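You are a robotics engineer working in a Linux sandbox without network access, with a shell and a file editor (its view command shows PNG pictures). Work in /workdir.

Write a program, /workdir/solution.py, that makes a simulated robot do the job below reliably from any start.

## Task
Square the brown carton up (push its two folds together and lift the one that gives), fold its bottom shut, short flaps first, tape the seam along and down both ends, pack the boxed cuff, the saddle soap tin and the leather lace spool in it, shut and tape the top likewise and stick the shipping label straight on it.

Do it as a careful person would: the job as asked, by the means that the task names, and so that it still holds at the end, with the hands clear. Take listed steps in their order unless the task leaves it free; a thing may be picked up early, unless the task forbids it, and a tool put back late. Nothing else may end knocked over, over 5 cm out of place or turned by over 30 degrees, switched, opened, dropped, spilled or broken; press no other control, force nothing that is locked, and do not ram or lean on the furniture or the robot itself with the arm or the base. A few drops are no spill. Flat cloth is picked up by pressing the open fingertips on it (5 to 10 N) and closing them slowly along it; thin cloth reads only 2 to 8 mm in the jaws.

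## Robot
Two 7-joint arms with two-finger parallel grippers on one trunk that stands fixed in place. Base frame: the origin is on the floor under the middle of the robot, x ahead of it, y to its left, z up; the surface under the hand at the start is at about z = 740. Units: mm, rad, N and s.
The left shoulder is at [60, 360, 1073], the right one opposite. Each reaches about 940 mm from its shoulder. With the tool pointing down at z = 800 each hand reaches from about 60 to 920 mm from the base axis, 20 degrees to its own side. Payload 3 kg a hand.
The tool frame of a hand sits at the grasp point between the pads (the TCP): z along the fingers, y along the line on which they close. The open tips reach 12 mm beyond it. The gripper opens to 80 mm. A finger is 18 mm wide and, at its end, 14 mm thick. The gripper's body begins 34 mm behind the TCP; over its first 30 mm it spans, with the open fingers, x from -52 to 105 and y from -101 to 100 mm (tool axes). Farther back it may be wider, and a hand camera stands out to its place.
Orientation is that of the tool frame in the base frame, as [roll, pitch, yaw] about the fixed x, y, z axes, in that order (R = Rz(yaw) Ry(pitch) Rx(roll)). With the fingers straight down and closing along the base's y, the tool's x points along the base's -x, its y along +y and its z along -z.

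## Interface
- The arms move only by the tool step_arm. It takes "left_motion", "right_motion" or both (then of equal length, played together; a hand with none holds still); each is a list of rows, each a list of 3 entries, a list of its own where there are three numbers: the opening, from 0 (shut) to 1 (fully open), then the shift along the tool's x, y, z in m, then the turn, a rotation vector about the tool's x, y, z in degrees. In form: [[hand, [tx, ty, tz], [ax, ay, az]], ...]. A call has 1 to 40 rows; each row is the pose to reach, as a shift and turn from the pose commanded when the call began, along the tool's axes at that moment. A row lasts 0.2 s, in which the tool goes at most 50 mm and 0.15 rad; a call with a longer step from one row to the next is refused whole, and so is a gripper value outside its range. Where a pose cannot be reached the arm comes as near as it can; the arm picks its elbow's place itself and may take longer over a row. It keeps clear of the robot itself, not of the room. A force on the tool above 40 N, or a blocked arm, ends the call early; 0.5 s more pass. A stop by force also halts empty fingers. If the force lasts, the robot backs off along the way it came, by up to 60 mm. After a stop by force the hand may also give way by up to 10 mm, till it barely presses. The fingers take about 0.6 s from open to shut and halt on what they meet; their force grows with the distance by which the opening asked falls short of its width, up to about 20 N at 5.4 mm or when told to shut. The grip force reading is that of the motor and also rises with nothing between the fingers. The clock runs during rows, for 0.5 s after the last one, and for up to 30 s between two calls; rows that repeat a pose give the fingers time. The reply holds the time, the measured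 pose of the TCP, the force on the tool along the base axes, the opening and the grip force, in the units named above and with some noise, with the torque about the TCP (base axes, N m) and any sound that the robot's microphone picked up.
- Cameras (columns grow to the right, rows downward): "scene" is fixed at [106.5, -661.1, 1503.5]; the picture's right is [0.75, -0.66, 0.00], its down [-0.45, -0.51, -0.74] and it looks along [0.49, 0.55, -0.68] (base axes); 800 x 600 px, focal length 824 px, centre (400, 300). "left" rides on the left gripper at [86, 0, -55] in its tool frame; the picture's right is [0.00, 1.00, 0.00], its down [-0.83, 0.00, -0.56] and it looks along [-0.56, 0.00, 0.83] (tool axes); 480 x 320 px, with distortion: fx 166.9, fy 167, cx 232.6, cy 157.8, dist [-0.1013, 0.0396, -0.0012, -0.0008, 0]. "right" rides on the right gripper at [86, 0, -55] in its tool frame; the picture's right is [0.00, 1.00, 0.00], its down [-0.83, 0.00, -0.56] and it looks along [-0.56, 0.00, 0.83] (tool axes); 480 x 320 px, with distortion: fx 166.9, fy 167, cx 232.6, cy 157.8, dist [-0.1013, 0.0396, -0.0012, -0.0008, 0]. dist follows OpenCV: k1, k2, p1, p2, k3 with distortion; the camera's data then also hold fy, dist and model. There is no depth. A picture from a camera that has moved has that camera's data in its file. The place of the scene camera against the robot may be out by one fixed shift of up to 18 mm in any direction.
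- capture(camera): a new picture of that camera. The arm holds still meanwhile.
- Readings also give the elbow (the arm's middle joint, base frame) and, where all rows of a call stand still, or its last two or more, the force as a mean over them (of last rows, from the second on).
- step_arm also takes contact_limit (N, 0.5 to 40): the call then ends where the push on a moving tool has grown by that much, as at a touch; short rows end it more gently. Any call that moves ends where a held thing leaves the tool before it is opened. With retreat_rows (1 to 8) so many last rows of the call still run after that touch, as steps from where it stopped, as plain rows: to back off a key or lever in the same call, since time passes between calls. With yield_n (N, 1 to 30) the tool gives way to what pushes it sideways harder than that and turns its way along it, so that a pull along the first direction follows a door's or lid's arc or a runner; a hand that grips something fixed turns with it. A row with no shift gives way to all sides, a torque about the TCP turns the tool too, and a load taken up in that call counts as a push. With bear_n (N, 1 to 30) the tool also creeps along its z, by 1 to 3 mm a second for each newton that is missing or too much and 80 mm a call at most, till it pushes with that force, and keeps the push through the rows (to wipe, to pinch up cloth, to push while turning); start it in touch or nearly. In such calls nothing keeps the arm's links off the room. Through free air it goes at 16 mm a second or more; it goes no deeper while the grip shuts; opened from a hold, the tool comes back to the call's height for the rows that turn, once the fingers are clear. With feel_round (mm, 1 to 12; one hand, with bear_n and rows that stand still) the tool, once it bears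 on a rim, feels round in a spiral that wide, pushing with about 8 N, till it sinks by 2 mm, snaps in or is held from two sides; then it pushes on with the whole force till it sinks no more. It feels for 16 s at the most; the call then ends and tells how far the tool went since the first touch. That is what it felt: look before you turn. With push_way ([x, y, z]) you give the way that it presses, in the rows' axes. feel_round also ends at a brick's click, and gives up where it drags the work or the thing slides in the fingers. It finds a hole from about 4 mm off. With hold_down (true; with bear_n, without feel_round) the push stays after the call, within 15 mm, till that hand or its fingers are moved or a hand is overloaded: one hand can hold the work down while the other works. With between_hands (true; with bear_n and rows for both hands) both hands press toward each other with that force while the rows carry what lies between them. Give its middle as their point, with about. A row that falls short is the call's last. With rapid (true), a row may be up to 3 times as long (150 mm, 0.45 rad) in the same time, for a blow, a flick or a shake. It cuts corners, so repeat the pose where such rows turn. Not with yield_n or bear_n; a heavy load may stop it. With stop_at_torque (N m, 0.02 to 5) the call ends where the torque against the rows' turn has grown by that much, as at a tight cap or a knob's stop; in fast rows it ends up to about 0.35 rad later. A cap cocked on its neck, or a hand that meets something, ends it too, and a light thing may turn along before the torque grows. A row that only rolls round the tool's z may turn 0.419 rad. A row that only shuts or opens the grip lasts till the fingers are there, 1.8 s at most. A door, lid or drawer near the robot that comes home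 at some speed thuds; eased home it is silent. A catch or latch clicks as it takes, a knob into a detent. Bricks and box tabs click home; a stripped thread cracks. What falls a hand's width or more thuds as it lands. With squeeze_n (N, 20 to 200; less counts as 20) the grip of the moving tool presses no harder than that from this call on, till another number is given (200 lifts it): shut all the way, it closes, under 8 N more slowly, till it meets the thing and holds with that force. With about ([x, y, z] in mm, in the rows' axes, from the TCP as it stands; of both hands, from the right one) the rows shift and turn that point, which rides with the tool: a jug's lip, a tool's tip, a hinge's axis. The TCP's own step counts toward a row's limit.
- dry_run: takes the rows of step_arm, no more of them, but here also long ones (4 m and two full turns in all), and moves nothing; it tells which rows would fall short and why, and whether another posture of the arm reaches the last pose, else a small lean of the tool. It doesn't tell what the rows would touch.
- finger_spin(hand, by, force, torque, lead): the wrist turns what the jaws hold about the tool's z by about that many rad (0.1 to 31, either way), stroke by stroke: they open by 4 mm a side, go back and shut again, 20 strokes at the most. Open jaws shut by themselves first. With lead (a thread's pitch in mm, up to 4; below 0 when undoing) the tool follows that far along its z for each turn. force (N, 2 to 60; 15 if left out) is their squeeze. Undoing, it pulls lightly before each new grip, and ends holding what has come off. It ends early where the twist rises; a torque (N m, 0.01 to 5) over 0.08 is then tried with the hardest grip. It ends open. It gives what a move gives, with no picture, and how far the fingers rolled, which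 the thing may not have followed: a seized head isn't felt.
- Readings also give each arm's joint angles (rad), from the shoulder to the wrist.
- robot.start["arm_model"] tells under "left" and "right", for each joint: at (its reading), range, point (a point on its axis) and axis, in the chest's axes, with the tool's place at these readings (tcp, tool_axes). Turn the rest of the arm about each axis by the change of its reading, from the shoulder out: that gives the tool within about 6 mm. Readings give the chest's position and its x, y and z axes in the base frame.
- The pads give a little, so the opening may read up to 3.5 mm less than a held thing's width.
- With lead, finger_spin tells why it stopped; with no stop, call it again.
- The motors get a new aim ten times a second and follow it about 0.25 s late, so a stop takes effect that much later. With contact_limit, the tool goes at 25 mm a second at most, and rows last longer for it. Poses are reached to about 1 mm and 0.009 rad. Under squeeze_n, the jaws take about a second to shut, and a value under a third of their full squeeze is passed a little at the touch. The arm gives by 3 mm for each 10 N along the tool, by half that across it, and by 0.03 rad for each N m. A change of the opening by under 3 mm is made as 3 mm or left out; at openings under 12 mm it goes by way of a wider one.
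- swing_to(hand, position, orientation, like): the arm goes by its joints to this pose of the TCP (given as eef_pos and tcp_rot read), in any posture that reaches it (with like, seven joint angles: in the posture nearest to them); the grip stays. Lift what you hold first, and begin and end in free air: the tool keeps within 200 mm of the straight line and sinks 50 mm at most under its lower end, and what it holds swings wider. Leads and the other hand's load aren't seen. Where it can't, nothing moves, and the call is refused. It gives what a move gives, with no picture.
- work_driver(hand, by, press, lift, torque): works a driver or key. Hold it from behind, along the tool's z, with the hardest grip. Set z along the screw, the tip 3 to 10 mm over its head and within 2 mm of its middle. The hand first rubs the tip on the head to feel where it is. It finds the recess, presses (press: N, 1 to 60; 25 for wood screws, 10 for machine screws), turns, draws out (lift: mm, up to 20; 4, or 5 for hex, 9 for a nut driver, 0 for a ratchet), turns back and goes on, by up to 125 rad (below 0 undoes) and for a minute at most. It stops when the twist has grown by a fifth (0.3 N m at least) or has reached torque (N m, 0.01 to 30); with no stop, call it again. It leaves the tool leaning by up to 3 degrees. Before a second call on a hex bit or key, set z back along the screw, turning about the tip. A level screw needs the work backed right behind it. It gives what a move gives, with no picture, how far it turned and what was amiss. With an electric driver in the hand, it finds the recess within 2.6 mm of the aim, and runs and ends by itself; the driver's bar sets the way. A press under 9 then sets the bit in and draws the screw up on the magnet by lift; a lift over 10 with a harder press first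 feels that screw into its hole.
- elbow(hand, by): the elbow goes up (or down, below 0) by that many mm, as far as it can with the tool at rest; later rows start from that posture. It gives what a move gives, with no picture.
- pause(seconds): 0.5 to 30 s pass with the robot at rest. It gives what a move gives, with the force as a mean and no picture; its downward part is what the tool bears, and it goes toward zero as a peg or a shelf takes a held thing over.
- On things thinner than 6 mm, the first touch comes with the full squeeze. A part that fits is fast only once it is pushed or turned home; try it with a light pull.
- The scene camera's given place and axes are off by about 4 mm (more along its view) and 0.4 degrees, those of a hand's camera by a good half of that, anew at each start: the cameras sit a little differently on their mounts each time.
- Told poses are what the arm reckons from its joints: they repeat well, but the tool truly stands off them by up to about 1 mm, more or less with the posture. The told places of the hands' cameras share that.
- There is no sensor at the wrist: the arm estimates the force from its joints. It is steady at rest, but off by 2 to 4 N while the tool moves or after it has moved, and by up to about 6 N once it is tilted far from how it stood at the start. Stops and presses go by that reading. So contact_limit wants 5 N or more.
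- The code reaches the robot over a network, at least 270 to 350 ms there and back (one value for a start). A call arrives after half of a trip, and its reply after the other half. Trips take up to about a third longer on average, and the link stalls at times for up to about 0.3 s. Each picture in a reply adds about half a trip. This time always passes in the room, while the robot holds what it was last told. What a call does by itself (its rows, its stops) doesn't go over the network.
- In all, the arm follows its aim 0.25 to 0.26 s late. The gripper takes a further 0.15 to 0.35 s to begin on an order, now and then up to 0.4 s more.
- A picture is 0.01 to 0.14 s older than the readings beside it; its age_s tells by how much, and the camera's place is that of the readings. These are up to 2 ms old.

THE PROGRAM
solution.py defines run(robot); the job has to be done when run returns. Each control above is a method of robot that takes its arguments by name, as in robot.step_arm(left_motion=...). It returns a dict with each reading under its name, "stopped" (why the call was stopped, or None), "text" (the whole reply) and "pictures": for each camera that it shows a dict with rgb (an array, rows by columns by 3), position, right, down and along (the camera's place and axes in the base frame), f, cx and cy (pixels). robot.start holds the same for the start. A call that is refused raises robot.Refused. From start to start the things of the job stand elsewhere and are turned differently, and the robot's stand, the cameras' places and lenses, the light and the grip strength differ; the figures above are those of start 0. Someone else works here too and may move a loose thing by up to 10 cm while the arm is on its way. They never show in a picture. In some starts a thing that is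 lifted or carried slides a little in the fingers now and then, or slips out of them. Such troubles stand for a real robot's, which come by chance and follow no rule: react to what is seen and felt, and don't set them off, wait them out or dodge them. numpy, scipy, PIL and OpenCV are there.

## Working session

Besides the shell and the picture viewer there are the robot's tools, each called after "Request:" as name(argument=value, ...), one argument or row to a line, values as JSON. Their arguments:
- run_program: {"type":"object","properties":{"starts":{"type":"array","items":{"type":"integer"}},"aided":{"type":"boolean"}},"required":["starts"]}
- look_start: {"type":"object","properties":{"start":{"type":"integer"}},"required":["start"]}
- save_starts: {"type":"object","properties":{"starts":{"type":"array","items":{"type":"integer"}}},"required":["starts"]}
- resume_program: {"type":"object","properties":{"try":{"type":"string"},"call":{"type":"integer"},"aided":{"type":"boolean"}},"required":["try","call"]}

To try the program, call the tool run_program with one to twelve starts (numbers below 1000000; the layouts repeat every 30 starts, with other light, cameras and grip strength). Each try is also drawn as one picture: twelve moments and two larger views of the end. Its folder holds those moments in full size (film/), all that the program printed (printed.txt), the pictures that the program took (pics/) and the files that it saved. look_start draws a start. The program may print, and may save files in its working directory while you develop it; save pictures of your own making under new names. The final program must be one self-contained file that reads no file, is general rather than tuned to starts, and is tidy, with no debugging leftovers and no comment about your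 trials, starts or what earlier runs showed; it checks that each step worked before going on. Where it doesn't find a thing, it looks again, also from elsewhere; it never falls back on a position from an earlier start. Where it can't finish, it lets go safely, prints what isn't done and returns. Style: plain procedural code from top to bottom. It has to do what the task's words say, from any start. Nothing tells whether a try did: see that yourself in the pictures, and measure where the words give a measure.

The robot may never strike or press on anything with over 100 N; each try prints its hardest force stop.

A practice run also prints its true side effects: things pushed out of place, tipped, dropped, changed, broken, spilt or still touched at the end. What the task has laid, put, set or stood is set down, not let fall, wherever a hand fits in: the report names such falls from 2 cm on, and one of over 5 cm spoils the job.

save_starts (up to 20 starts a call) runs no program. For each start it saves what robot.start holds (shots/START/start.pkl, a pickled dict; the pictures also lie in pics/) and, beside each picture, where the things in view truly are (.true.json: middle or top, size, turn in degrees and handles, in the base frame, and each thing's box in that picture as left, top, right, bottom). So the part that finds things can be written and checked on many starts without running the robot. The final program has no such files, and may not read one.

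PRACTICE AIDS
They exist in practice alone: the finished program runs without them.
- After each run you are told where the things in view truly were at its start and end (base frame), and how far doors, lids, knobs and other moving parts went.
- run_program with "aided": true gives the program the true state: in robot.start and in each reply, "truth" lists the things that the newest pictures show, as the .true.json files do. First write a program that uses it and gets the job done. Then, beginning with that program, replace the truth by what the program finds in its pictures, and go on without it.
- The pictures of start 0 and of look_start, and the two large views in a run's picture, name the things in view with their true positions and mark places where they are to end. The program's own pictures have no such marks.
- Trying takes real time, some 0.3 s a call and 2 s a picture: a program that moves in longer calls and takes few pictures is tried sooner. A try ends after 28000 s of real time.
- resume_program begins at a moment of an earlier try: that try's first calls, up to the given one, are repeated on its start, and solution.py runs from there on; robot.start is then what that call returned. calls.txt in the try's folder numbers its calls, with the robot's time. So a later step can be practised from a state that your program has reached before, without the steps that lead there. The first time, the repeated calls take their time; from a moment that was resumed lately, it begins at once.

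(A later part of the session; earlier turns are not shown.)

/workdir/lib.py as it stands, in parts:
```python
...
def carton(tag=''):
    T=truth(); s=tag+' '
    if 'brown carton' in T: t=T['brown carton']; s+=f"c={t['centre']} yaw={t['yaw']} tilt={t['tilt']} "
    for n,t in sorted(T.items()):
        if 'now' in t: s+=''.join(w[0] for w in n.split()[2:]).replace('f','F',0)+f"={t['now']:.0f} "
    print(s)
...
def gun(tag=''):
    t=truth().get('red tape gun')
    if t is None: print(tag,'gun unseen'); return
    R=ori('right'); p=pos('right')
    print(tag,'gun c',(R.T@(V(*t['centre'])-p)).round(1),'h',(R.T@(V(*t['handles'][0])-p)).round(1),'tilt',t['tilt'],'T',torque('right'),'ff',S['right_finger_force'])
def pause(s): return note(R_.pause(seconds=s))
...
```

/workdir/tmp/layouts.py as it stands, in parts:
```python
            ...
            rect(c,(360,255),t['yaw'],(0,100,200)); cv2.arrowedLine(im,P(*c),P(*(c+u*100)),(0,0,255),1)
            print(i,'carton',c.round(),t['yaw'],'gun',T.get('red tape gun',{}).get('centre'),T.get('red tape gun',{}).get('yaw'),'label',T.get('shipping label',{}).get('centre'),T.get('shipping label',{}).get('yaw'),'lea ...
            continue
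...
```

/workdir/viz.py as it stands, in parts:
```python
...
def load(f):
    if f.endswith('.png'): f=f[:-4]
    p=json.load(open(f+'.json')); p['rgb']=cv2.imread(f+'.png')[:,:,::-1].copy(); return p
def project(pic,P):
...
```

View /workdir/tmp/a.png

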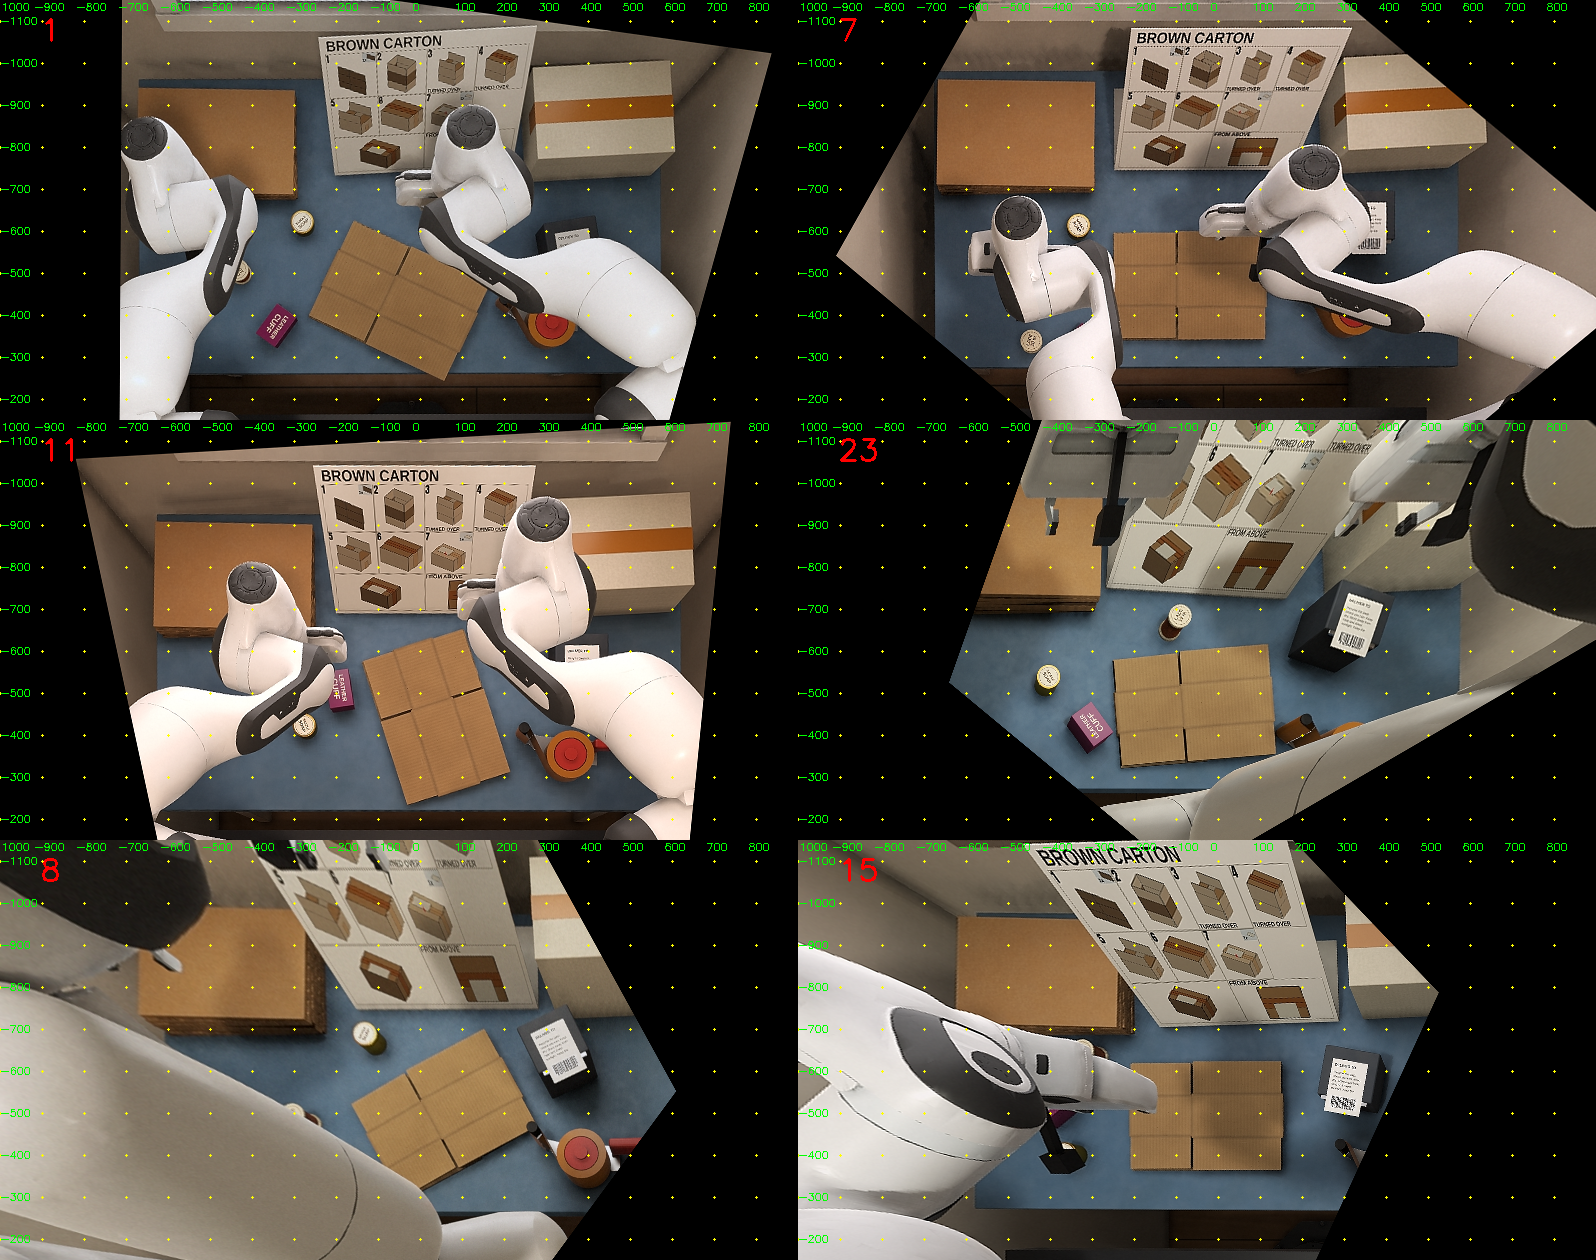

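```bash
cd /workdir
python3 - <<'E'
from viz import *
# leaflet lean from two views of the nominal layout
for s in (2,22,11):
    p=load(f'shots/{s}/pics/000_scene'); print(s,p['position'])
import json
for s in range(30):
    T={}
    for c in ['scene','left','right']:
        for t in json.load(open(f'shots/{s}/pics/000_{c}.true.json'))['things']: T[t['name']]=t
    print(s,T.get('card bundle',{}).get('centre'),end='; ')
p=load('shots/11/pics/000_scene')
im=p['rgb'][:,:,::-1].copy()
for dx in (60,90,120,150):
  for y in (195,-225):
    u,v=project(p,np.array([[672.5+dx,y,1005.]]))[0]; cv2.circle(im,(int(u),int(v)),2,(0,0,255),-1)
for y in (195,-225):
    u,v=project(p,np.array([[672.5,y,740.]]))[0]; cv2.circle(im,(int(u),int(v)),2,(0,255,0),-1)
cv2.imwrite('tmp/a.png',cv2.resize(im[0:330,200:640],None,fx=2,fy=2))
E
```

```text
2 [62.8, -46.3, 1785.8]
22 [91.2, 180.4, 1754.0]
11 [32.4, -20.5, 2075.7]
0 [840.0, 375.0, 761.0]; 1 [790.0, 475.0, 761.0]; 2 None; 3 None; 4 [740.0, 425.0, 761.0]; 5 None; 6 [740.0, 325.0, 761.0]; 7 None; 8 None; 9 None; 10 None; 11 None; 12 [740.0, 525.0, 761.0]; 13 None; 14 [740.0, 425.0, 761.0]; 15 None; 16 [740.0, 425.0, 761.0]; 17 [740.0, 475.0, 761.0]; 18 [790.0, 375.0, 761.0]; 19 None; 20 [790.0, 475.0, 761.0]; 21 None; 22 [740.0, 425.0, 761.0]; 23 [790.0, 475.0, 761.0]; 24 None; 25 [740.0, 375.0, 761.0]; 26 None; 27 None; 28 [790.0, 375.0, 761.0]; 29 [740.0, 425.0, 761.0]; 
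```

View /workdir/tmp/a.png

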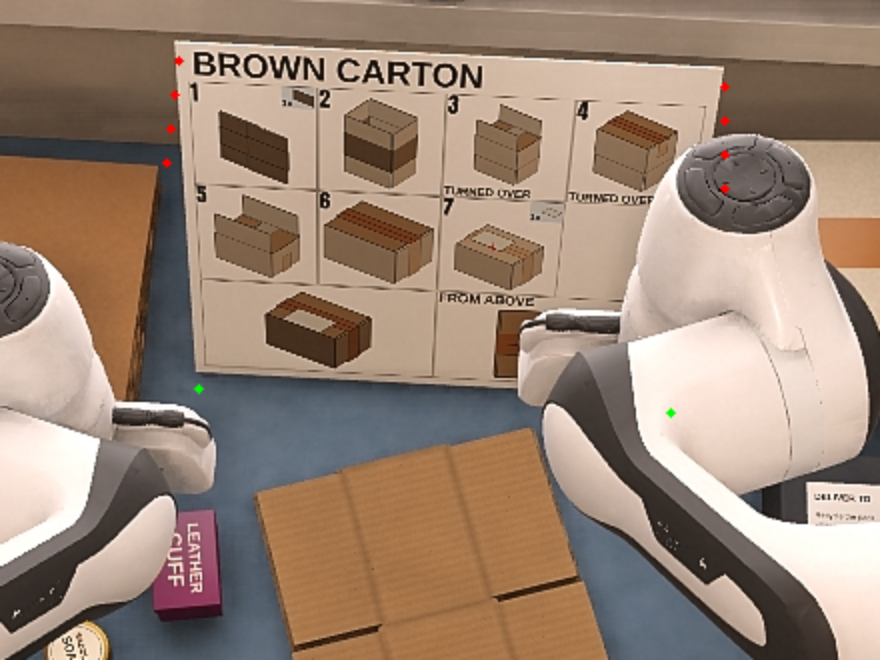

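```bash
mkdir -p /workdir/src; cd /workdir; cat > src/1_base.py <<'E'
"""Square, fold, tape, pack, shut and label a carton with two arms. Lengths in mm, angles in degrees."""
import itertools

import cv2
import numpy as np
from scipy.optimize import least_squares
from scipy.spatial.transform import Rotation

X, Y, Z = np.eye(3)
HANDS = ("left", "right")
SIDE = {"left": Y, "right": -Y}
TABLE = 740.0
FREE = TABLE + 340          # height at which a hand passes over everything on the table

# The carton: half length and half width between the middles of its walls, and so on.
HALF_LONG, HALF_WIDE, WALL, FLAP, CARD = 106.7, 76.7, 101.0, 76.0, 3.5
FLAT_LONG, FLAT_WIDE, FLAT_TOP = 360.0, 254.0, TABLE + 11
MID_ON_FLAPS = TABLE + 126  # height of the walls' middle while it stands on open flaps
MID_ON_BOTTOM = TABLE + 53  # the same while it stands on its shut bottom

robot = None
now = {}                    # the newest readings
aim = {}                    # for each hand the place, orientation and opening last commanded
heard = []                  # the sounds picked up so far


class Unfinished(Exception):
    """A step did not work and the job cannot go on."""


# ---------------------------------------------------------------- geometry

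def vec(*numbers):
    return np.array(numbers, float)


def unit(v):
    return np.asarray(v, float) / np.linalg.norm(v)


def sin(degrees):
    return np.sin(np.radians(degrees))


def cos(degrees):
    return np.cos(np.radians(degrees))


def rot(axis, degrees):
    return Rotation.from_rotvec(unit(axis) * np.radians(degrees)).as_matrix()


def heading(degrees):
    return vec(cos(degrees), sin(degrees), 0)


def yaw_of(direction):
    return np.degrees(np.arctan2(direction[1], direction[0]))


def wrap(degrees, period=360):
    return (degrees + period / 2) % period - period / 2


def level(point, height):
    return vec(point[0], point[1], height)


def apart(a, b):
    """Distance as seen from above."""
    return np.hypot(a[0] - b[0], a[1] - b[1])


def tool(fingers, camera):
    """Orientation with the fingers pointing one way and the camera standing out toward another."""
    z = unit(fingers)
    x = unit(camera - z * (camera @ z))
    return np.column_stack([x, np.cross(z, x), z])


DOWN = tool(-Z, -X)


# ---------------------------------------------------------------- arm postures

def forward(hand, q):
    """Tool pose at these joint angles, with a point and the direction of each joint's axis."""
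    model = now["arm_model"][hand]
    R, shift, points, axes = np.eye(3), np.array(now["chest position"], float), [], []
    for angle, rest, point, axis in zip(q, model["at"], np.array(model["point"]), np.array(model["axis"])):
        points.append(R @ point + shift)
        axes.append(R @ axis)
        step = cv2.Rodrigues(axis * (angle - rest))[0]
        shift, R = shift + R @ (point - step @ point), R @ step
    return R @ model["tcp"] + shift, R @ np.array(model["tool_axes"]).T, np.array(points), np.array(axes)


def solve_arm(hand, p, R, seed):
    """Joint angles near the seed that reach a pose with the elbow up and off the limits, and their cost."""
    low, high = np.array(now["arm_model"][hand]["range"]).T

    def cramp(q):
        return np.maximum(q - high + 0.4, 0) - np.maximum(low + 0.4 - q, 0)

    def residual(q):
        p0, R0 = forward(hand, q)[:2]
        return np.r_[(p0 - p) / 15, 20 * cv2.Rodrigues(R0 @ R.T)[0].ravel(), 2 * cramp(q), 0.6 * q[2]]

    def slope(q):
        p0, _, points, axes = forward(hand, q)
        return np.vstack([np.cross(axes, p0 - points).T / 15, 20 * axes.T,
                          np.diag(2.0 * (cramp(q) != 0)), 0.6 * np.eye(7)[2]])

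    fit = least_squares(residual, np.clip(seed, low + 0.01, high - 0.01), slope, (low, high), max_nfev=40, ftol=1e-3)
    return fit.x, fit.cost


def posture(hand, poses):
    """The joint angles for the first of these poses from which the arm follows all of them most easily."""
    best = (np.inf, None)
    for q5, q7 in itertools.product((0, -1.7, 1.7), (-2.6, -0.8, 1.0)):
        first, worst = solve_arm(hand, *poses[0], vec(0, 0.2, 0, 2.1, q5, 0.8, q7))
        q = first
        for p, R in poses[1:]:
            if worst < best[0]:
                before = q
                q, cost = solve_arm(hand, p, R, q)
                worst = max(worst, cost + max(0, np.abs(q - before).max() - 1.8))
        worst += 0.01 * abs(first[4])
        if worst < best[0]:
            best = (worst, first)
    return best


# ---------------------------------------------------------------- moving

def place(hand):
    return np.array(now[hand + "_eef_pos"], float)


def facing(hand):
    return Rotation.from_euler("xyz", now[hand + "_tcp_rot"]).as_matrix()


def force(hand):
    return np.array(now[hand + "_wrist_force"], float)


def gap(hand):
    return now[hand + "_finger_gap"]


def take_in(reply):
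    now.update(reply)
    heard.extend(line for line in reply["text"].splitlines() if "heard" in line)
    return reply


def stay(hand):
    """Take the pose where the hand stands as the one commanded."""
    aim[hand] = (place(hand), facing(hand), aim[hand][2])


def begin(the_robot):
    global robot
    robot = the_robot
    now.update(robot.start)
    for hand in HANDS:
        aim[hand] = (place(hand), facing(hand), min(1.0, gap(hand) / 80))


def rows_through(ways, step, turn):
    """Cut each hand's waypoints (place, orientation, opening; None keeps one) into rows that run together."""
    last = {hand: aim[hand] for hand in ways}
    rows = {hand: [] for hand in ways}
    for i in range(max(map(len, ways.values()))):
        goal, spin, count = {}, {}, 1
        for hand, points in ways.items():
            point = points[min(i, len(points) - 1)]
            point = point if isinstance(point, tuple) else (point,)
            goal[hand] = tuple(old if new is None else new for new, old in itertools.zip_longest(point, last[hand]))
            spin[hand] = Rotation.from_matrix(last[hand][1].T @ goal[hand][1]).as_rotvec()
            need = max(np.linalg.norm(goal[hand][0] - last[hand][0]) / step, np.linalg.norm(spin[hand]) / turn)
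            count = max(count, int(np.ceil(need - 1e-6)))
        for hand in ways:
            (p0, R0, _), (p1, _, opening) = last[hand], goal[hand]
            for share in np.arange(1, count + 1) / count:
                rows[hand].append((p0 + share * (p1 - p0), R0 @ cv2.Rodrigues(share * spin[hand])[0], opening))
        last = goal
    return rows


def move(ways, step=40, turn=0.13, rest=0, **options):
    """Move one or both hands through waypoints. Tells whether they got there without being stopped."""
    rows = rows_through(ways, step, turn)
    rows = {hand: rows[hand] + rows[hand][-1:] * rest for hand in rows}
    for first in range(0, len(rows[next(iter(rows))]), 40):
        motions = {}
        for hand in rows:
            p0, R0, _ = aim[hand]
            motions[hand + "_motion"] = [
                [float(opening), (R0.T @ (p - p0) / 1000).tolist(),
                 Rotation.from_matrix(R0.T @ R).as_rotvec(degrees=True).tolist()]
                for p, R, opening in rows[hand][first:first + 40]]
        reply = take_in(robot.step_arm(**motions, **options))
        for hand in rows:
            aim[hand] = rows[hand][first:first + 40][-1]
        fell_short = "out of reach" in reply["text"] and any(
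            np.linalg.norm(place(hand) - aim[hand][0]) > 12 for hand in rows)
        if reply["stopped"] or fell_short:
            for hand in rows:
                stay(hand)
            return False
    return True


def go(hand, *points, **options):
    return move({hand: points}, **options)


def together(pairs, **options):
    """Move both hands through waypoints given as (left, right) pairs."""
    return move(dict(zip(HANDS, zip(*pairs))), **options)


def grip(hand, opening):
    go(hand, (None, None, opening), rest=6)


def touch(hand, goal, push=6):
    """Move slowly toward the goal. Tells whether the hand met something on the way."""
    return not go(hand, goal, step=5, contact_limit=push)


def wait(seconds):
    take_in(robot.pause(seconds=seconds))


def need(condition, complaint):
    if not condition:
        raise Unfinished(complaint)


def rise(hand, height=FREE):
    stay(hand)
    if place(hand)[2] < height - 5:
        go(hand, level(place(hand), height))


def swing(hand, p, R, then=()):
    """Go through free air to a pose, in a posture that also suits the poses that follow."""
    q = posture(hand, [(p, R), *then])[1]
    try:
        take_in(robot.swing_to(hand=hand, position=p.tolist(), like=q.tolist(),
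                               orientation=Rotation.from_matrix(R).as_euler("xyz").tolist()))
    except robot.Refused:
        pass
    stay(hand)
    if np.linalg.norm(place(hand) - p) > 3 or np.trace(facing(hand).T @ R) < 2.999:
        need(go(hand, (p, R)), f"the {hand} hand could not get to {p.round()}")


def hover(hand, poses, opening=None, height=FREE):
    """Bring the hand over the first of these poses, ready to go through them."""
    rise(hand, height)
    p, R = poses[0][:2]
    swing(hand, level(p, max(height, p[2])), R, [pose[:2] for pose in poses])
    if opening is not None and opening != aim[hand][2]:
        go(hand, (None, None, opening), rest=2)


def park(hand):
    rise(hand)
    swing(hand, vec(400, 0, FREE + 20) + 380 * SIDE[hand], DOWN)


E
python3 - <<'E'
import pickle
s=pickle.load(open('/workdir/shots/0/start.pkl','rb')); print([k for k in s]); print(s['arm_model']['left'].keys(), type(s['chest position']))
E
```

```text
['stopped', 'text', 't', 'left_eef_pos', 'left_tcp_rot', 'left_wrist_force', 'left_torque', 'left_finger_gap', 'left_finger_force', 'left_joint angles', 'left_elbow', 'right_eef_pos', 'right_tcp_rot', 'right_wrist_force', 'right_torque', 'right_finger_gap', 'right_finger_force', 'right_joint angles', 'right_elbow', 'chest position', 'chest axes', 'pictures', 'arm_model']
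dict_keys(['at', 'range', 'point', 'axis', 'slides', 'tcp', 'tool_axes']) <class 'list'>
```

```bash
cd /workdir; cat > src/3_job.py <<'E'
# ---------------------------------------------------------------- the goods

HAND_OUTLINE = np.array(
    [(x, y, z) for x in (-9, 9) for y in (-54, -40, 40, 54) for z in (12, -10)]
    + [(x, y, z) for x in (-31, 31) for y in (-104, 104) for z in (-34, -110)]
    + [(-52, 0, -43), (108, 0, -48), (108, 0, -80)]
    + [(60 * cos(a), 60 * sin(a), -200) for a in range(0, 360, 45)], float)


def outside_block(points, centre, along, half, top):
    """How far points lie outside an upright block."""
    offset = points - centre
    over = np.column_stack([np.abs(offset @ along) - half[0], np.abs(offset @ np.cross(Z, along)) - half[1],
                            points[:, 2] - top])
    return np.linalg.norm(np.maximum(over, 0), axis=1) + np.minimum(over.max(axis=1), 0)


def room_for_hand(p, R, name, room):
    """The least distance from the open hand to the things round the named one."""
    points = p + HAND_OUTLINE @ R.T
    foot, back = room["leaflet"]
    gaps = [((foot - points) @ back + 0.57 * (points[:, 2] - TABLE)).min() * 0.87,
            room["left"] + 90 - points[:, 1].max()]
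    for other, (centre, along) in room["goods"].items():
        if other != name:
            length, width, height = GOODS[other]
            gaps.append(outside_block(points, centre, along, (length / 2, width / 2), TABLE + height).min())
    if room["flat"] is not None:
        gaps.append(outside_block(points, *room["flat"], (FLAT_LONG / 2, FLAT_WIDE / 2), FLAT_TOP).min() + 8)
    return min(gaps)


def choose_grasp(name, room):
    """A grasp from above that keeps clear of the neighbours, as upright and as little twisted as can be."""
    centre, along = room["goods"][name]
    length, width, height = GOODS[name]
    yaws = [yaw_of(along), yaw_of(-along)] if length > width else range(-90, 91, 15)
    options = []
    for yaw, lean, depth in itertools.product(yaws, (0, 15), (10, 3)):
        R = rot(Y, -lean) @ tool(-Z, -heading(yaw))
        p = level(centre, TABLE + height - depth)
        score = min(room_for_hand(p, R, name, room), 14) - abs(wrap(yaw)) / 45 - lean / 3 + depth / 3
        options.append((score - 20 * (wrap(yaw) < -95), p, R))
    return max(options, key=lambda option: option[0])[1:]


def pick_up(name, room, grasp=choose_grasp, lift=42):
    """Take one of the goods in the left hand. Returns the pose in which it was grasped."""
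    for _ in range(5):
        p, R = grasp(name, room)
        if apart(p, place("left")) > 130 or np.trace(facing("left").T @ R) < 2.5:
            hover("left", [(p + 110 * Z, R), (p, R)], 1, TABLE + 230)
        go("left", (p + 110 * Z, R, 1), rest=1)
        room["goods"][name] = find_good(name, room)
        p, R = grasp(name, room)
        if apart(p, place("left")) > 25 or np.trace(facing("left").T @ R) < 2.8:
            continue
        if go("left", (p + 50 * Z, R)) and go("left", p, step=12, contact_limit=10):
            grip("left", 0)
            go("left", p + lift * Z, step=15, rest=1)
            if abs(gap("left") - GOODS[name][1]) < 6:
                return p, R
            go("left", p + 2 * Z, step=15)
            grip("left", 1)
        go("left", p + 110 * Z)
    raise Unfinished(f"the {name} could not be picked up")


def set_aside(name, spot, room):
    """Carry one of the goods, low over the table, to a spot."""
    for _ in range(4):
        p, R = pick_up(name, room)
        R = rot(Z, -yaw_of(np.cross(R[:, 1], -Z) * -1)) @ R
        go("left", (level(spot, place("left")[2]), R), step=25, turn=0.1)
        held = abs(gap("left") - GOODS[name][1]) < 6
        if held:
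            go("left", level(spot, p[2] + 12))
            touch("left", level(spot, p[2] - 3))
        grip("left", 1)
        go("left", level(spot, p[2] + 110))
        room["goods"][name] = (level(spot, TABLE), X)
        room["goods"][name] = find_good(name, room)
        if apart(room["goods"][name][0], spot) < 30:
            return
    raise Unfinished(f"the {name} could not be set aside")


def clear_the_bench(room):
    """Stand the goods in a row along the table's left edge, out of the way of the hands."""
    spots = [vec(room["front"] + x, room["left"] - 62, 0) for x in (65, 190, 315)]
    for name in sorted(GOODS, key=lambda name: -room["goods"][name][0][1]):
        others = [centre for other, (centre, _) in room["goods"].items() if other != name]
        spot = min(spots, key=lambda spot: apart(spot, room["goods"][name][0])
                   + 20 * max(0, 120 - min(apart(spot, centre) for centre in others)))
        spots = [other for other in spots if other is not spot]
        set_aside(name, spot, room)


# ---------------------------------------------------------------- squaring the carton

def pressing_poses(centre, yaw):
    """Both hands with their shut tips on the flat carton, on a line through its middle."""
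    poses = []
    for hand in HANDS:
        out = rot(Z, yaw) @ SIDE[hand]
        poses.append((level(centre + 98 * out, FLAT_TOP + 14), tool(-Z * cos(12) - out * sin(12), out), 0))
    return poses


def slide_flat(room, goal):
    """Slide and turn the flat carton under both hands till it lies at the goal, its folds left and right."""
    for _ in range(8):
        centre, along = room["flat"] = find_flat(room)
        turn = wrap(-90 - yaw_of(along))
        if apart(centre, goal) < 15 and abs(turn) < 3:
            return
        stroke = np.clip(turn, -60, 60)
        end = goal - 25 * X * (abs(turn) > 40)
        start = pressing_poses(centre, -stroke / 2)
        for hand, pose, last in zip(HANDS, start, pressing_poses(end, stroke / 2)):
            hover(hand, [pose, last], 0, TABLE + 230)
        together([[(p + 12 * Z, R) for p, R, _ in start]])
        sunk = []
        for hand, (p, _, _) in zip(HANDS, start):
            need(touch(hand, p - 10 * Z), "the flat carton was not felt")
            sunk.append((place(hand)[2] - 2.5 - p[2]) * Z)
        way = []
        for share in np.linspace(0, 1, 9):
            middle = centre + (end - centre) * vec(min(1, 2.5 * share), share, 0)
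            way.append([(p + low, R) for (p, R, _), low in zip(pressing_poses(middle, stroke * (share - 0.5)), sunk)])
        together(way, step=12)
        move({hand: [place(hand) + 100 * Z] for hand in HANDS})
    raise Unfinished("the flat carton could not be laid straight")


def square_up(room):
    """Stop the left fold with one hand, push the right fold toward it and carry it up and over."""
    centre, along = room["flat"]
    centre = level(centre, TABLE)
    stop = (centre - 192 * along + 16.5 * Z, tool(0.36 * along - Z, -along))
    hook = (centre + 173 * along + 30 * Z, tool(-0.16 * along - Z, np.cross(along, Z)))
    hover("left", [stop], 0.6, TABLE + 230)
    hover("right", [hook], 0.5, TABLE + 230)
    move({"left": [stop[0] - 10 * along + 60 * Z, stop[0] - 10 * along + 2 * Z], "right": [hook[0] + 60 * Z, hook[0]]})
    go("left", stop[0], step=5)
    need(touch("right", hook[0] - 20 * Z, 5), "the right fold was not felt")
    go("right", place("right") + Z)
    need(touch("right", place("right") - 30 * along, 10), "the folds could not be pushed together")
    hinge = place("right") - 150 * along

    def arc(angles, squeeze):
        return [hinge + (150 - squeeze) * (along * cos(a) + Z * sin(a)) for a in angles]

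    need(go("right", *arc(range(0, 21, 2), 4), *arc(range(24, 77, 3), 2), *arc([82], 6), step=8, rest=2),
         "the carton would not open")
    go("left", place("left") - 60 * along + 150 * Z, place("left") - 90 * along + 260 * Z)
    go("right", *arc(range(86, 135, 4), 6), *arc([136], 6), rest=15)
    go("right", *arc(range(130, 94, -5), 4), *arc(range(90, 79, -5), -5))
    go("right", place("right") + 40 * Z + 40 * along)
    return level(centre - 75 * along, TABLE), along


# ---------------------------------------------------------------- turning the carton

def squeeze_poses(point, across, back, half, tilt):
    """Both hands with their tips on opposite walls. They lean toward `back`, where their cameras are."""
    poses = []
    for hand in HANDS:
        inward = -across * np.sign(across @ SIDE[hand])
        poses.append((point - inward * (half + 12 * cos(tilt) + 9 * sin(tilt)),
                      tool(inward * cos(tilt) - back * sin(tilt), back)))
    return poses


def quarter_turn(start, end, axis, half, corners, offset, first_roll, tilt):
    """Squeeze the carton between the hands, lift it and turn it by a right angle about a level axis.

    start and end are the middle of its walls; corners and offset (where it is held) count from there.
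    """
    back = rot(axis, first_roll) @ Z

    def held(angle, lift, clear=-6.5):
        Q = rot(axis, angle)
        middle = start + (end - start) * angle / 90
        middle[2] = TABLE + lift - min(Q[2] @ corner for corner in corners)
        return squeeze_poses(middle + Q @ offset, axis, Q @ back, half + clear, tilt)

    for hand, opening, over, first, last in zip(HANDS, (0.8, 0), held(0, 110, 60), held(0, 0), held(90, 0)):
        hover(hand, [over, first, last], opening)
    together([held(0, 110, 60), held(0, 10, 30), held(0, 0, 10)])
    together([held(0, 0)], step=4, rest=2)
    gripped = together([held(0, 18)] + [held(angle, 15) for angle in range(5, 91, 5)])
    together([held(90, 0)], step=5, rest=2)
    together([held(90, 0, 30)], step=10)
    together([held(90, 130, 60)])
    return gripped


def block_corners(*spans):
    return [sum(parts) for parts in itertools.product(*spans)]


def stand_bottom_up(centre, along, goal):
    """Stand the lying tube on its far flaps."""
    forward_ = np.cross(Z, along)
    corners = block_corners((-126 * forward_, 126 * forward_), (-79 * Z, 79 * Z))
    quarter_turn(centre, goal, -along, HALF_LONG + CARD / 2, corners, 30 * Z, -38, 20)


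def turn_upright(centre, along):
    """Turn the carton from its open flaps over one end onto its taped bottom."""
    axis = np.cross(Z, along)
    half, ends = HALF_WIDE + CARD / 2, (-109 * along, 109 * along)
    quarter_turn(centre, centre - 20 * along, axis, half, block_corners(ends, (-126 * Z, 53 * Z)), 0 * Z, -50, 25)
    centre, along = find_box("lying on its end", centre - 20 * along, along)
    axis = np.cross(Z, along)
    corners = block_corners((-126 * along, 53 * along), (-109 * Z, 109 * Z))
    quarter_turn(centre, centre + 20 * along, axis, half, corners, 35 * Z - 22 * along, -62, 30)
    return centre + 20 * along, along


def swivel(centre, along, mid, goal, goal_along, lift):
    """Pinch a standing long flap with the right hand and turn the carton about its upright axis."""
    turn = wrap(yaw_of(goal_along) - yaw_of(along), 180)
    out = np.cross(Z, along)
    out *= np.sign(rot(Z, turn / 2) @ out @ vec(-1, -1, 0))
    reach, R = HALF_WIDE * out + (WALL / 2 + 50) * Z, tool(-Z, np.cross(out, Z))
    way = [(level(centre + (goal - centre) * share, mid) + rot(Z, turn * share) @ reach, rot(Z, turn * share) @ R)
           for share in np.linspace(0, 1, 7)]
    hover("right", way[::3], 0.6)
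    go("right", way[0][0] + 55 * Z)
    need(go("right", way[0][0], step=12, contact_limit=8), "the long flap could not be pinched")
    grip("right", 0)
    need(1 < gap("right") < 7, "the long flap was missed")
    go("right", *[(p + lift * Z, R) for p, R in way], way[-1], step=20, turn=0.1)
    grip("right", 0.6)
    go("right", place("right") + 80 * Z)
    return goal, rot(Z, turn) @ along


# ---------------------------------------------------------------- folding the flaps

def finger_on(point, R, normal, side):
    """Where the open hand stands when the tip of its finger on that side touches a plane at the point."""
    sign = np.sign(R[:, 1] @ side)
    corners = np.array([(x, sign * y, 12) for x in (-9, 9) for y in (40, 54)]) @ R.T
    middle = corners.mean(axis=0)
    return point - middle + normal * ((middle - corners) @ normal).max()


def folding_poses(hinges, across, half, angle, radius, tilt, splay=0, clear=2):
    """Both hands, each with its inner finger on one of two facing flaps that are folded by this angle."""
    poses = []
    for hand in HANDS:
        out = across * np.sign(across @ SIDE[hand])
        toward = np.cross(Z, out) * -np.sign(np.cross(Z, out)[0])
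        lean = out * cos(splay) - toward * sin(splay)
        R = tool(-lean * sin(tilt) - Z * cos(tilt), toward * cos(splay) + out * sin(splay))
        normal = out * cos(angle) + Z * sin(angle)
        point = hinges + half * out + radius * (Z * cos(angle) - out * sin(angle)) + clear * normal
        poses.append((finger_on(point, R, normal, -out), R, 1))
    return poses


def reach_behind_flaps(poses):
    for hand, pose in zip(HANDS, poses):
        hover(hand, [pose], 1)
    together([[(p + 50 * Z,) for p, _, _ in poses], poses])


def fold_short_flaps(centre, along, mid, most):
    """Fold both short flaps in together, and so far past flat that they stay about flat."""
    def at(angle, clear=2):
        radius = np.interp(angle, (0, 20, 45, 70, 90, 135), (66, 58, 48, 40, 36, 38))
        return folding_poses(level(centre, mid + 47), along, HALF_LONG, angle, radius,
                             np.interp(angle, (90, 130), (18, 8)), 15, clear)

    reach_behind_flaps(at(0, 20))
    together([at(angle) for angle in [*range(0, most, 10), most]], step=15)
    wait(25)
    together([at(angle) for angle in (140, 120, 100, 80)], step=15)
    move({hand: [place(hand) + 130 * Z] for hand in HANDS})


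def fold_long_flaps(centre, along, mid):
    """Crease both long flaps down together. Let go, they stand about half open."""
    def at(angle, clear=2):
        radius = np.interp(angle, (0, 20, 45, 70), (66, 58, 46, 34))
        return folding_poses(level(centre, mid + 51), np.cross(Z, along), HALF_WIDE, angle, radius, 25, 0, clear)

    reach_behind_flaps(at(0, 20))
    together([at(angle) for angle in range(0, 91, 10)], step=15)
    wait(8)
    together([at(angle) for angle in (70, 50, 30)], step=15)
    move({hand: [place(hand) + 80 * Z + 30 * SIDE[hand]] for hand in HANDS})


# ---------------------------------------------------------------- taping

def gun_grasp(gun):
    """The grasp on the lying gun's handle, close behind the roll."""
    grip_point, nose = gun
    return level(grip_point, TABLE + 29), tool(-Z, -nose)


def take_gun(room):
    for _ in range(5):
        p, R = gun_grasp(room["gun"])
        hover("right", [(p + 130 * Z, R), (p, R)], 0.65, TABLE + 230)
        go("right", p + 130 * Z, rest=1)
        room["gun"] = find_gun(room)
        p, R = gun_grasp(room["gun"])
        if apart(p, place("right")) > 25:
            continue
        if go("right", (p + 55 * Z, R)) and go("right", p, step=12, contact_limit=10):
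            grip("right", 0)
            if abs(gap("right") - 22) < 3:
                go("right", p + 30 * Z, step=10)
                return
            grip("right", 0.65)
        go("right", p + 130 * Z)
    raise Unfinished("the tape gun could not be picked up")


def put_gun_back(room):
    p, R = gun_grasp(room["gun"])
    go("right", (p + vec(0, 120, 300), R), step=25, turn=0.1)
    hover("right", [(p + 200 * Z, R), (p, R)], height=p[2] + 200)
    go("right", p + 15 * Z, step=25)
    touch("right", p - 4 * Z, 5)
    grip("right", 0.65)
    go("right", p + 150 * Z)


def gun_pose(roller, run, pitch):
    """The hand's pose with the gun's roller at a point. At pitch 90 its nose points down, at less it trails."""
    nose, under = -run * cos(pitch) - Z * sin(pitch), run * sin(pitch) - Z * cos(pitch)
    return roller - 180 * nose - 31 * under, tool(np.cross(nose, under), -nose)


def tape_seam(centre, along, mid, room):
    """Hold the long flaps shut and run one strip up the far end, along the seam and down the near end."""
    run, top = -along, level(centre, mid + 53)
    far, near = top - (HALF_LONG + CARD / 2) * run, top + (HALF_LONG + CARD / 2) * run

    def roller(edge, points):
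        return [gun_pose(edge + ahead * run + up * Z, run, pitch) for ahead, up, pitch in points]

    up_far_end = roller(far, [(-4, -62, 100), (-3, -16, 100), (-5, -6, 100), (-8, 4, 102), (-3, 10, 104),
                              (10, 8, 108), (65, 8, 110)])
    along_seam = roller(far, [(85, 8, 85), (110, 8, 60), (160, 8, 45)])
    down_near_end = roller(near, [(-5, 9, 40), (8, 9, 40), (14, 4, 38), (13, -4, 36), (8, -8, 36), (4, -12, 36),
                                  (1, -16, 36), (1, -60, 36)])
    cut = roller(near, [(4, -60, 42), (4, -60, 53), (40, -60, 53)])

    take_gun(room)
    go("right", place("right") + vec(0, 60, 250), step=25)
    ready = roller(far, [(-30, 70, 100)])[0]
    go("right", (ready[0] - 170 * Y, ready[1]), step=25, turn=0.1)
    swing("right", ready[0] - 170 * Y, ready[1], [up_far_end[0], along_seam[1], down_near_end[-1]])

    press = top + 45 * run
    hover("left", [(press, tool(-Z, run))], 0.8)
    go("left", press + 58 * Z)
    go("left", (press + 36 * Z, None, 0.7), (press + 21 * Z, None, 0.5), (press + 14 * Z, None, 0.4), step=6, rest=3)
    go("left", press + 6 * Z, step=3, rest=2)
    trace("held")

    go("right", ready, *roller(far, [(-30, -62, 100)]), step=20)
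    go("right", up_far_end[0], step=5, rest=2)
    trace("far wall")
    go("right", *up_far_end[1:2], step=6, turn=0.05, rest=1)
    trace("up")
    go("right", *up_far_end[2:], step=6, turn=0.05, rest=1)
    trace("on top")

    left = np.cross(run, Z)
    steady = (top - 30 * run + 62 * left + 7 * Z, tool(-left - 1.2 * Z, left))
    go("left", press + 25 * Z, press + 40 * left + 50 * Z, (steady[0] + 120 * left + 90 * Z, steady[1], 0.8))
    go("right", *along_seam, step=8, turn=0.05, rest=1)
    trace("seam")
    go("left", steady[0] + 30 * Z)
    go("left", steady[0], step=6, rest=2)
    go("right", *down_near_end, step=6, turn=0.05, rest=1)
    trace("near wall")
    go("right", *cut, step=6, turn=0.05, rest=1)
    trace("cut")
    go("left", steady[0] + 70 * Z + 30 * left, steady[0] + 150 * Z + 150 * left)
    go("right", *roller(near, [(45, 50, 65)]), step=20)
    go("right", place("right") - 120 * Y, step=20)
    put_gun_back(room)


def shut_and_tape(centre, along, mid, room, most):
    """Fold the four flaps that stand up, short ones first, and tape them. Returns how the carton then stands."""
    fold_short_flaps(centre, along, mid, most)
    centre, along = find_box("short flaps in", centre, along, mid)
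    park("left")
    centre, along = swivel(centre, along, mid, room["spot"], X, 12 * (mid == MID_ON_FLAPS))
    centre, along = find_box("short flaps in", centre, along, mid)
    fold_long_flaps(centre, along, mid)
    centre, along = find_box("half shut", centre, along, mid)
    tape_seam(centre, along * np.sign(along[0]), mid, room)
    return find_box("shut", centre, along * np.sign(along[0]), mid)
E
cat > dev.py <<'E'
import sys,pickle,json,numpy as np,glob,types
P=types.ModuleType('P')
src=''.join(open(f).read() for f in sorted(glob.glob('/workdir/src/*.py')))
open('prog.py','w').write(src)
exec(compile(src,'prog.py','exec'),P.__dict__)
globals().update({k:v for k,v in P.__dict__.items() if not k.startswith('__')})
T={}
def truth():
    return {t['name']:t for t in now.get('truth',[])}
def parts():
    s=''
    for n,t in sorted(truth().items()):
        if 'now' in t: s+=''.join(w[0] for w in n.split()[2:]).replace('f','F',0)+f"={t['now']:.0f} "
    return s
def trace(tag='',hands=HANDS):
    s=f"[{now['t']:.0f}] {tag}:"
    for h in hands: s+=f" {h[0].upper()} e={(place(h)-aim[h][0]).round().astype(int).tolist()} F={force(h).round().astype(int).tolist()}"
    s+=' '+' '.join(x.split('heard')[1].strip(': ')[:30] for x in heard[trace.n:]); trace.n=len(heard)
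    print(s)
trace.n=0
P.trace=trace
_take=P.take_in
def take_in(r):
    _take(r); T.update(truth())
    bad=[l for l in r['text'].split('\n') if 'out of reach' in l]
    if (r['stopped'] and 'as much as was asked' not in r['stopped']) or bad:
        f=sys._getframe(1); st=[]
        while f and len(st)<5:
            if f.f_code.co_filename=='prog.py' and f.f_code.co_name not in('move','go','together'): st.append(f'{f.f_code.co_name}:{f.f_lineno}')
            f=f.f_back
        print(f"!! [{r['t']:.0f}]",st[:2],str(r['stopped'])[:110],[b[:230] for b in bad])
    return r
P.take_in=take_in
def start(robot,gl=None,gr=None):
    P.begin(robot); T.update(truth())
    if 'arm_model' not in now: now['arm_model']=pickle.load(open('/workdir/shots/0/start.pkl','rb'))['arm_model']
    for h,g in zip(HANDS,(gl,gr)):
        if g is not None: aim[h]=(*aim[h][:2],g)
NP=[0]
def cap(c,name=None,**meta):
    r=take_in(P.robot.capture(camera=c)); pic=r['pictures'][c]
    if name:
        name=f'v{NP[0]:02d}_{name}'.replace(' ','_'); NP[0]+=1
        cv2.imwrite(name+'.png',np.asarray(pic['rgb'])[:,:,::-1])
        d={k:(np.asarray(v).tolist()) for k,v in pic.items() if k!='rgb'}; d['truth']=now.get('truth'); d['tcp']=[place(c).tolist(),facing(c).tolist()] if c!='scene' else None
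        d.update({k:np.asarray(v).tolist() for k,v in meta.items()})
        json.dump(d,open(name+'.json','w'))
    return pic
LOOK=tool(-Z*cos(19)-X*sin(19),-X)
def look(h,target,height,name,**meta):
    p=level(target,height)-LOOK@vec(86,0,-55)
    o=HANDS[h=='left']
    if apart(place(o),p)<300: park(o)
    hover(h,[(p,LOOK)],1,min(FREE,p[2])); go(h,p,rest=1); return cap(h,name,**meta)
def tflat():
    t=T['brown carton']; u=heading(t['yaw']); return level(t['centre'],TABLE)+75*u,u
def tgood(n): t=T[n]; return level(t['centre'],TABLE),heading(t['yaw'])
def tgun():
    t=T['red tape gun']; n=heading(t['yaw']); return level(t['handles'][0],TABLE)+54*n,n
def tbox():
    W={k:vec(*T[f'brown carton {k} wall']['centre']) for k in('left','right','back')}
    u=W['right']-W['left']; c=(W['right']+W['left'])/2
    if abs(u[2])>100: 
        v=unit(level(W['back']-c,0)); return level(c,TABLE),np.cross(v,Z)
    return level(c,TABLE),heading(T['brown carton']['yaw'])
def use_truth():
    P.GOODS={'boxed cuff':(85,55,36),'saddle soap tin':(54,54,27),'leather lace spool':(50,50,36)}
    def survey():
        park('left'); park('right')
        look('right',vec(480,-340,0),TABLE+400,'surveyR'); look('left',vec(480,340,0),TABLE+400,'surveyL'); look('left',vec(480,30,0),TABLE+400,'surveyM'); cap('scene','surveyS')
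        b=T['card bundle']['centre']; l=T['carton leaflet']; back=heading(l['yaw']+90)
        back=heading(wrap(l['yaw'],90))
        return dict(front=b[0]-520,left=b[1]+195,leaflet=(level(l['centre'],TABLE)-80*back,back),goods={n:tgood(n) for n in P.GOODS},flat=tflat(),gun=tgun(),label=(vec(*T['shipping label']['centre']),heading(T['shipping label']['yaw']+90)))
    def find_good(n,room): cap('left',n.split()[-1]); return tgood(n)
    def find_flat(room): look('left',room['flat'][0],TABLE+330,'flat'); print('flat',tflat()[0].round(),T['brown carton']['yaw']); return tflat()
    def find_gun(room): cap('right','gun'); return tgun()
    def find_box(state,centre,along,mid=MID_ON_FLAPS):
        look('left',centre,mid+330,state,state=state,mid=mid); c,u=tbox(); u=u*np.sign(u@along)
        print(f"[{now['t']:.0f}] box {state}: {c[:2].round()} off {(c-centre)[:2].round()} yaw {yaw_of(u):.0f} ({yaw_of(along):.0f}) z={T['brown carton']['centre'][2]} tilt={T['brown carton']['tilt']}",parts()); return c,u
    for k,f in locals().items(): setattr(P,k,f); globals()[k]=f
def save(room): pickle.dump(room,open('room.pkl','wb'))
def load(run): return pickle.load(open(f'/workdir/runs/{run}/room.pkl','rb'))
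E
cat > solution.py <<'E'
import sys; sys.path.insert(0,'/workdir')
import dev; from dev import *
def run(robot):
    start(robot); use_truth()
    room=P.survey(); print(room['front'],room['left'])
    mid=room['left']-620
    room['spot']=vec(max(420,room['front']+170),max(mid+70,30),TABLE); save(room)
    clear_the_bench(room); trace('cleared'); save(room)
    nose=room['gun'][0]+195*room['gun'][1]
    slide_flat(room,vec(room['front']+175,max(mid+80,nose[1]+310,room['label'][0][1]+390),TABLE)); save(room)
    c,u=square_up(room); room['flat']=None; save(room)
    c,u=P.find_box('lying',c,u,TABLE+79)
    stand_bottom_up(c,u,room['spot'])
    c,u=P.find_box('open',room['spot'],u)
E
```

```text
(no output)
```

Request:
run_program(
  starts=[12],
  aided=true,
)

```text
start 12: the program crashed; ended at 47 s after 35 calls; force stops 0; side effects: none; picture: runs/032_start12/film.png
truly, at the start (base frame, mm): brown carton middle [381.0, 202.0, 742.0], turned -97.0 degrees; boxed cuff middle [598.0, 256.0, 758.0], turned -72.0 degrees; brown carton inside top [337.0, 207.0, 818.0], turned -97.0 degrees; saddle soap tin middle [469.0, 357.0, 753.0], turned -92.0 degrees; leather lace spool middle [321.0, 435.0, 758.0], turned 46.0 degrees; shipping label middle [455.0, -283.0, 815.0], turned -88.0 degrees; brown carton back top flap middle [452.0, 43.0, 751.0], turned to 0.0 degrees (shut 90.0, open 0.0); brown carton front top flap middle [469.0, 192.0, 742.0], turned to 0.0 degrees (shut 90.0, open 0.0); brown carton back wall middle [364.0, 53.0, 751.0], turned to 178.0 degrees (shut 90.0, open 0.0); brown carton left top flap middle [469.0, 222.0, 748.0], turned to 0.0 degrees (shut 90.0, open 0.0); carton leaflet middle [760.0, 79.0, 873.0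], turned -89.0 degrees; brown carton left wall middle [384.0, 232.0, 748.0], turned to 2.0 degrees (shut 90.0, open 0.0); brown carton back bottom flap middle [276.0, 63.0, 751.0], turned to 0.0 degrees (shut 90.0, open 0.0); brown carton front bottom flap middle [293.0, 212.0, 742.0], turned to 0.0 degrees (shut 90.0, open 0.0); brown carton left bottom flap middle [300.0, 241.0, 748.0], turned to 0.0 degrees (shut 90.0, open 0.0); card bundle middle [740.0, 525.0, 761.0], turned -90.0 degrees
truly, at the end (base frame, mm): brown carton middle [381.0, 202.0, 742.0], turned -97.0 degrees; boxed cuff middle [598.0, 256.0, 758.0], turned -72.0 degrees; brown carton inside top [337.0, 207.0, 818.0], turned -97.0 degrees; saddle soap tin middle [469.0, 357.0, 753.0], turned -92.0 degrees; leather lace spool middle [321.0, 435.0, 758.0], turned 46.0 degrees; shipping label middle [455.0, -283.0, 815.0], turned -88.0 degrees; brown carton left bottom flap middle [300.0, 241.0, 748.0], turned to 0.0 degrees (shut 90.0, open 0.0); brown carton left wall middle [384.0, 232.0, 748.0], turned to 2.0 degrees (shut 90.0, open 0.0); brown carton front bottom flap middle [293.0, 212.0, 742.0], turned to 0.0 degrees (shut 90.0, open 0.0); label feeder middle [481.0, -283.0, 777.0], turned -88.0 degrees; brown carton left top flap middle [469.0, 222.0, 748.0], turned to 0.0 degrees (shut 90.0, open 0.0); brown carton front top flap middle [469.0, 192.0, 742.0], turned to 0.0 degrees (shut 90.0, open 0.0); taped parcel middle [770.0, -340.0, 800.0], turned -87.0 degrees; red tape gun middle [315.0, -325.0, 769.0], turned 96.0 degrees; brown carton back bottom flap middle [276.0, 63.0, 751.0], turned to 0.0 degrees (shut 90.0, open 0.0); brown carton back wall middle [364.0, 53.0, 751.0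], turned to 178.0 degrees (shut 90.0, open 0.0)
truly, parts that move: brown carton back top flap turns from 90 (shut) to 0 (open) degrees: 0 at the start, 0 to 0 on the way, 0 at the end; brown carton front top flap turns from 90 (shut) to 0 (open) degrees: 0 at the start, 0 to 0 on the way, 0 at the end; brown carton back wall turns from 90 (shut) to 0 (open) degrees: 178 at the start, 178 to 178 on the way, 178 at the end; brown carton left top flap turns from 90 (shut) to 0 (open) degrees: 0 at the start, 0 to 0 on the way, 0 at the end; brown carton left wall turns from 90 (shut) to 0 (open) degrees: 2 at the start, 2 to 2 on the way, 2 at the end; brown carton back bottom flap turns from 90 (shut) to 0 (open) degrees: 0 at the start, 0 to 0 on the way, 0 at the end; brown carton front bottom flap turns from 90 (shut) to 0 (open) degrees: 0 at the start, 0 to 0 on the way, 0 at the end; brown carton left bottom flap turns from 90 (shut) to 0 (open) degrees: 0 at the start, 0 to 0 on the way, 0 at the end
 meet the robot's body; short by 29.0 mm and 0.0 rad)"]
!! [36] ['pick_up:329', 'set_aside:348'] None ["left hand out of reach, approached as far as the arm can: row 1 (row 1: the arm would meet the robot's body; short by 29.0 mm and 0.0 rad)"]
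!! [37] ['pick_up:334', 'set_aside:348'] None ["left hand out of reach, approached as far as the arm can: row 1 (row 1: the arm would meet the robot's body; short by 30.0 mm and 0.0 rad)"]
!! [38] ['pick_up:341', 'set_aside:348'] None ["left hand out of reach, approached as far as the arm can: row 1 (row 1: the arm would meet the robot's body; short by 29.0 mm and 0.0 rad)"]
!! [40] ['pick_up:329', 'set_aside:348'] None ["left hand out of reach, approached as far as the arm can: row 1 (row 1: the arm would meet the robot's body; short by 29.0 mm and 0.0 rad)"]
!! [41] ['pick_up:334', 'set_aside:348'] None ["left hand out of reach, approached as far as the arm can: row 1 (row 1: the arm would meet the robot's body; short by 30.0 mm and 0.0 rad)"]
!! [42] ['pick_up:341', 'set_aside:348'] None ["left hand out of reach, approached as far as the arm can: row 1 (row 1: the arm would meet the robot's body; short by 29.0 mm and 0.0 rad)"]
!! [43] ['pick_up:329', 'set_aside:348'] None ["left hand out of reach, approached as far as the arm can: row 1 (row 1: the arm would meet the robot's body; short by 29.0 mm and 0.0 rad)"]
!! [45] ['pick_up:334', 'set_aside:348'] None ["left hand out of reach, approached as far as the arm can: row 1 (row 1: the arm would meet the robot's body; short by 30.0 mm and 0.0 rad)"]
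!! [46] ['pick_up:341', 'set_aside:348'] None ["left hand out of reach, approached as far as the arm can: row 1 (row 1: the arm would meet the robot's body; short by 29.0 mm and 0.0 rad)"]
Traceback (most recent call last):
  File "solution.py", line 8, in run
    clear_the_bench(room); trace('cleared'); save(room)
    ~~~~~~~~~~~~~~~^^^^^^
  File "prog.py", line 372, in clear_the_bench
    set_aside(name, spot, room)
    ~~~~~~~~~^^^^^^^^^^^^^^^^^^
  File "prog.py", line 348, in set_aside
    p, R = pick_up(name, room)
           ~~~~~~~^^^^^^^^^^^^
  File "prog.py", line 342, in pick_up
    raise Unfinished(f"the {name} could not be picked up")
P.Unfinished: the leather lace spool could not be picked up
```

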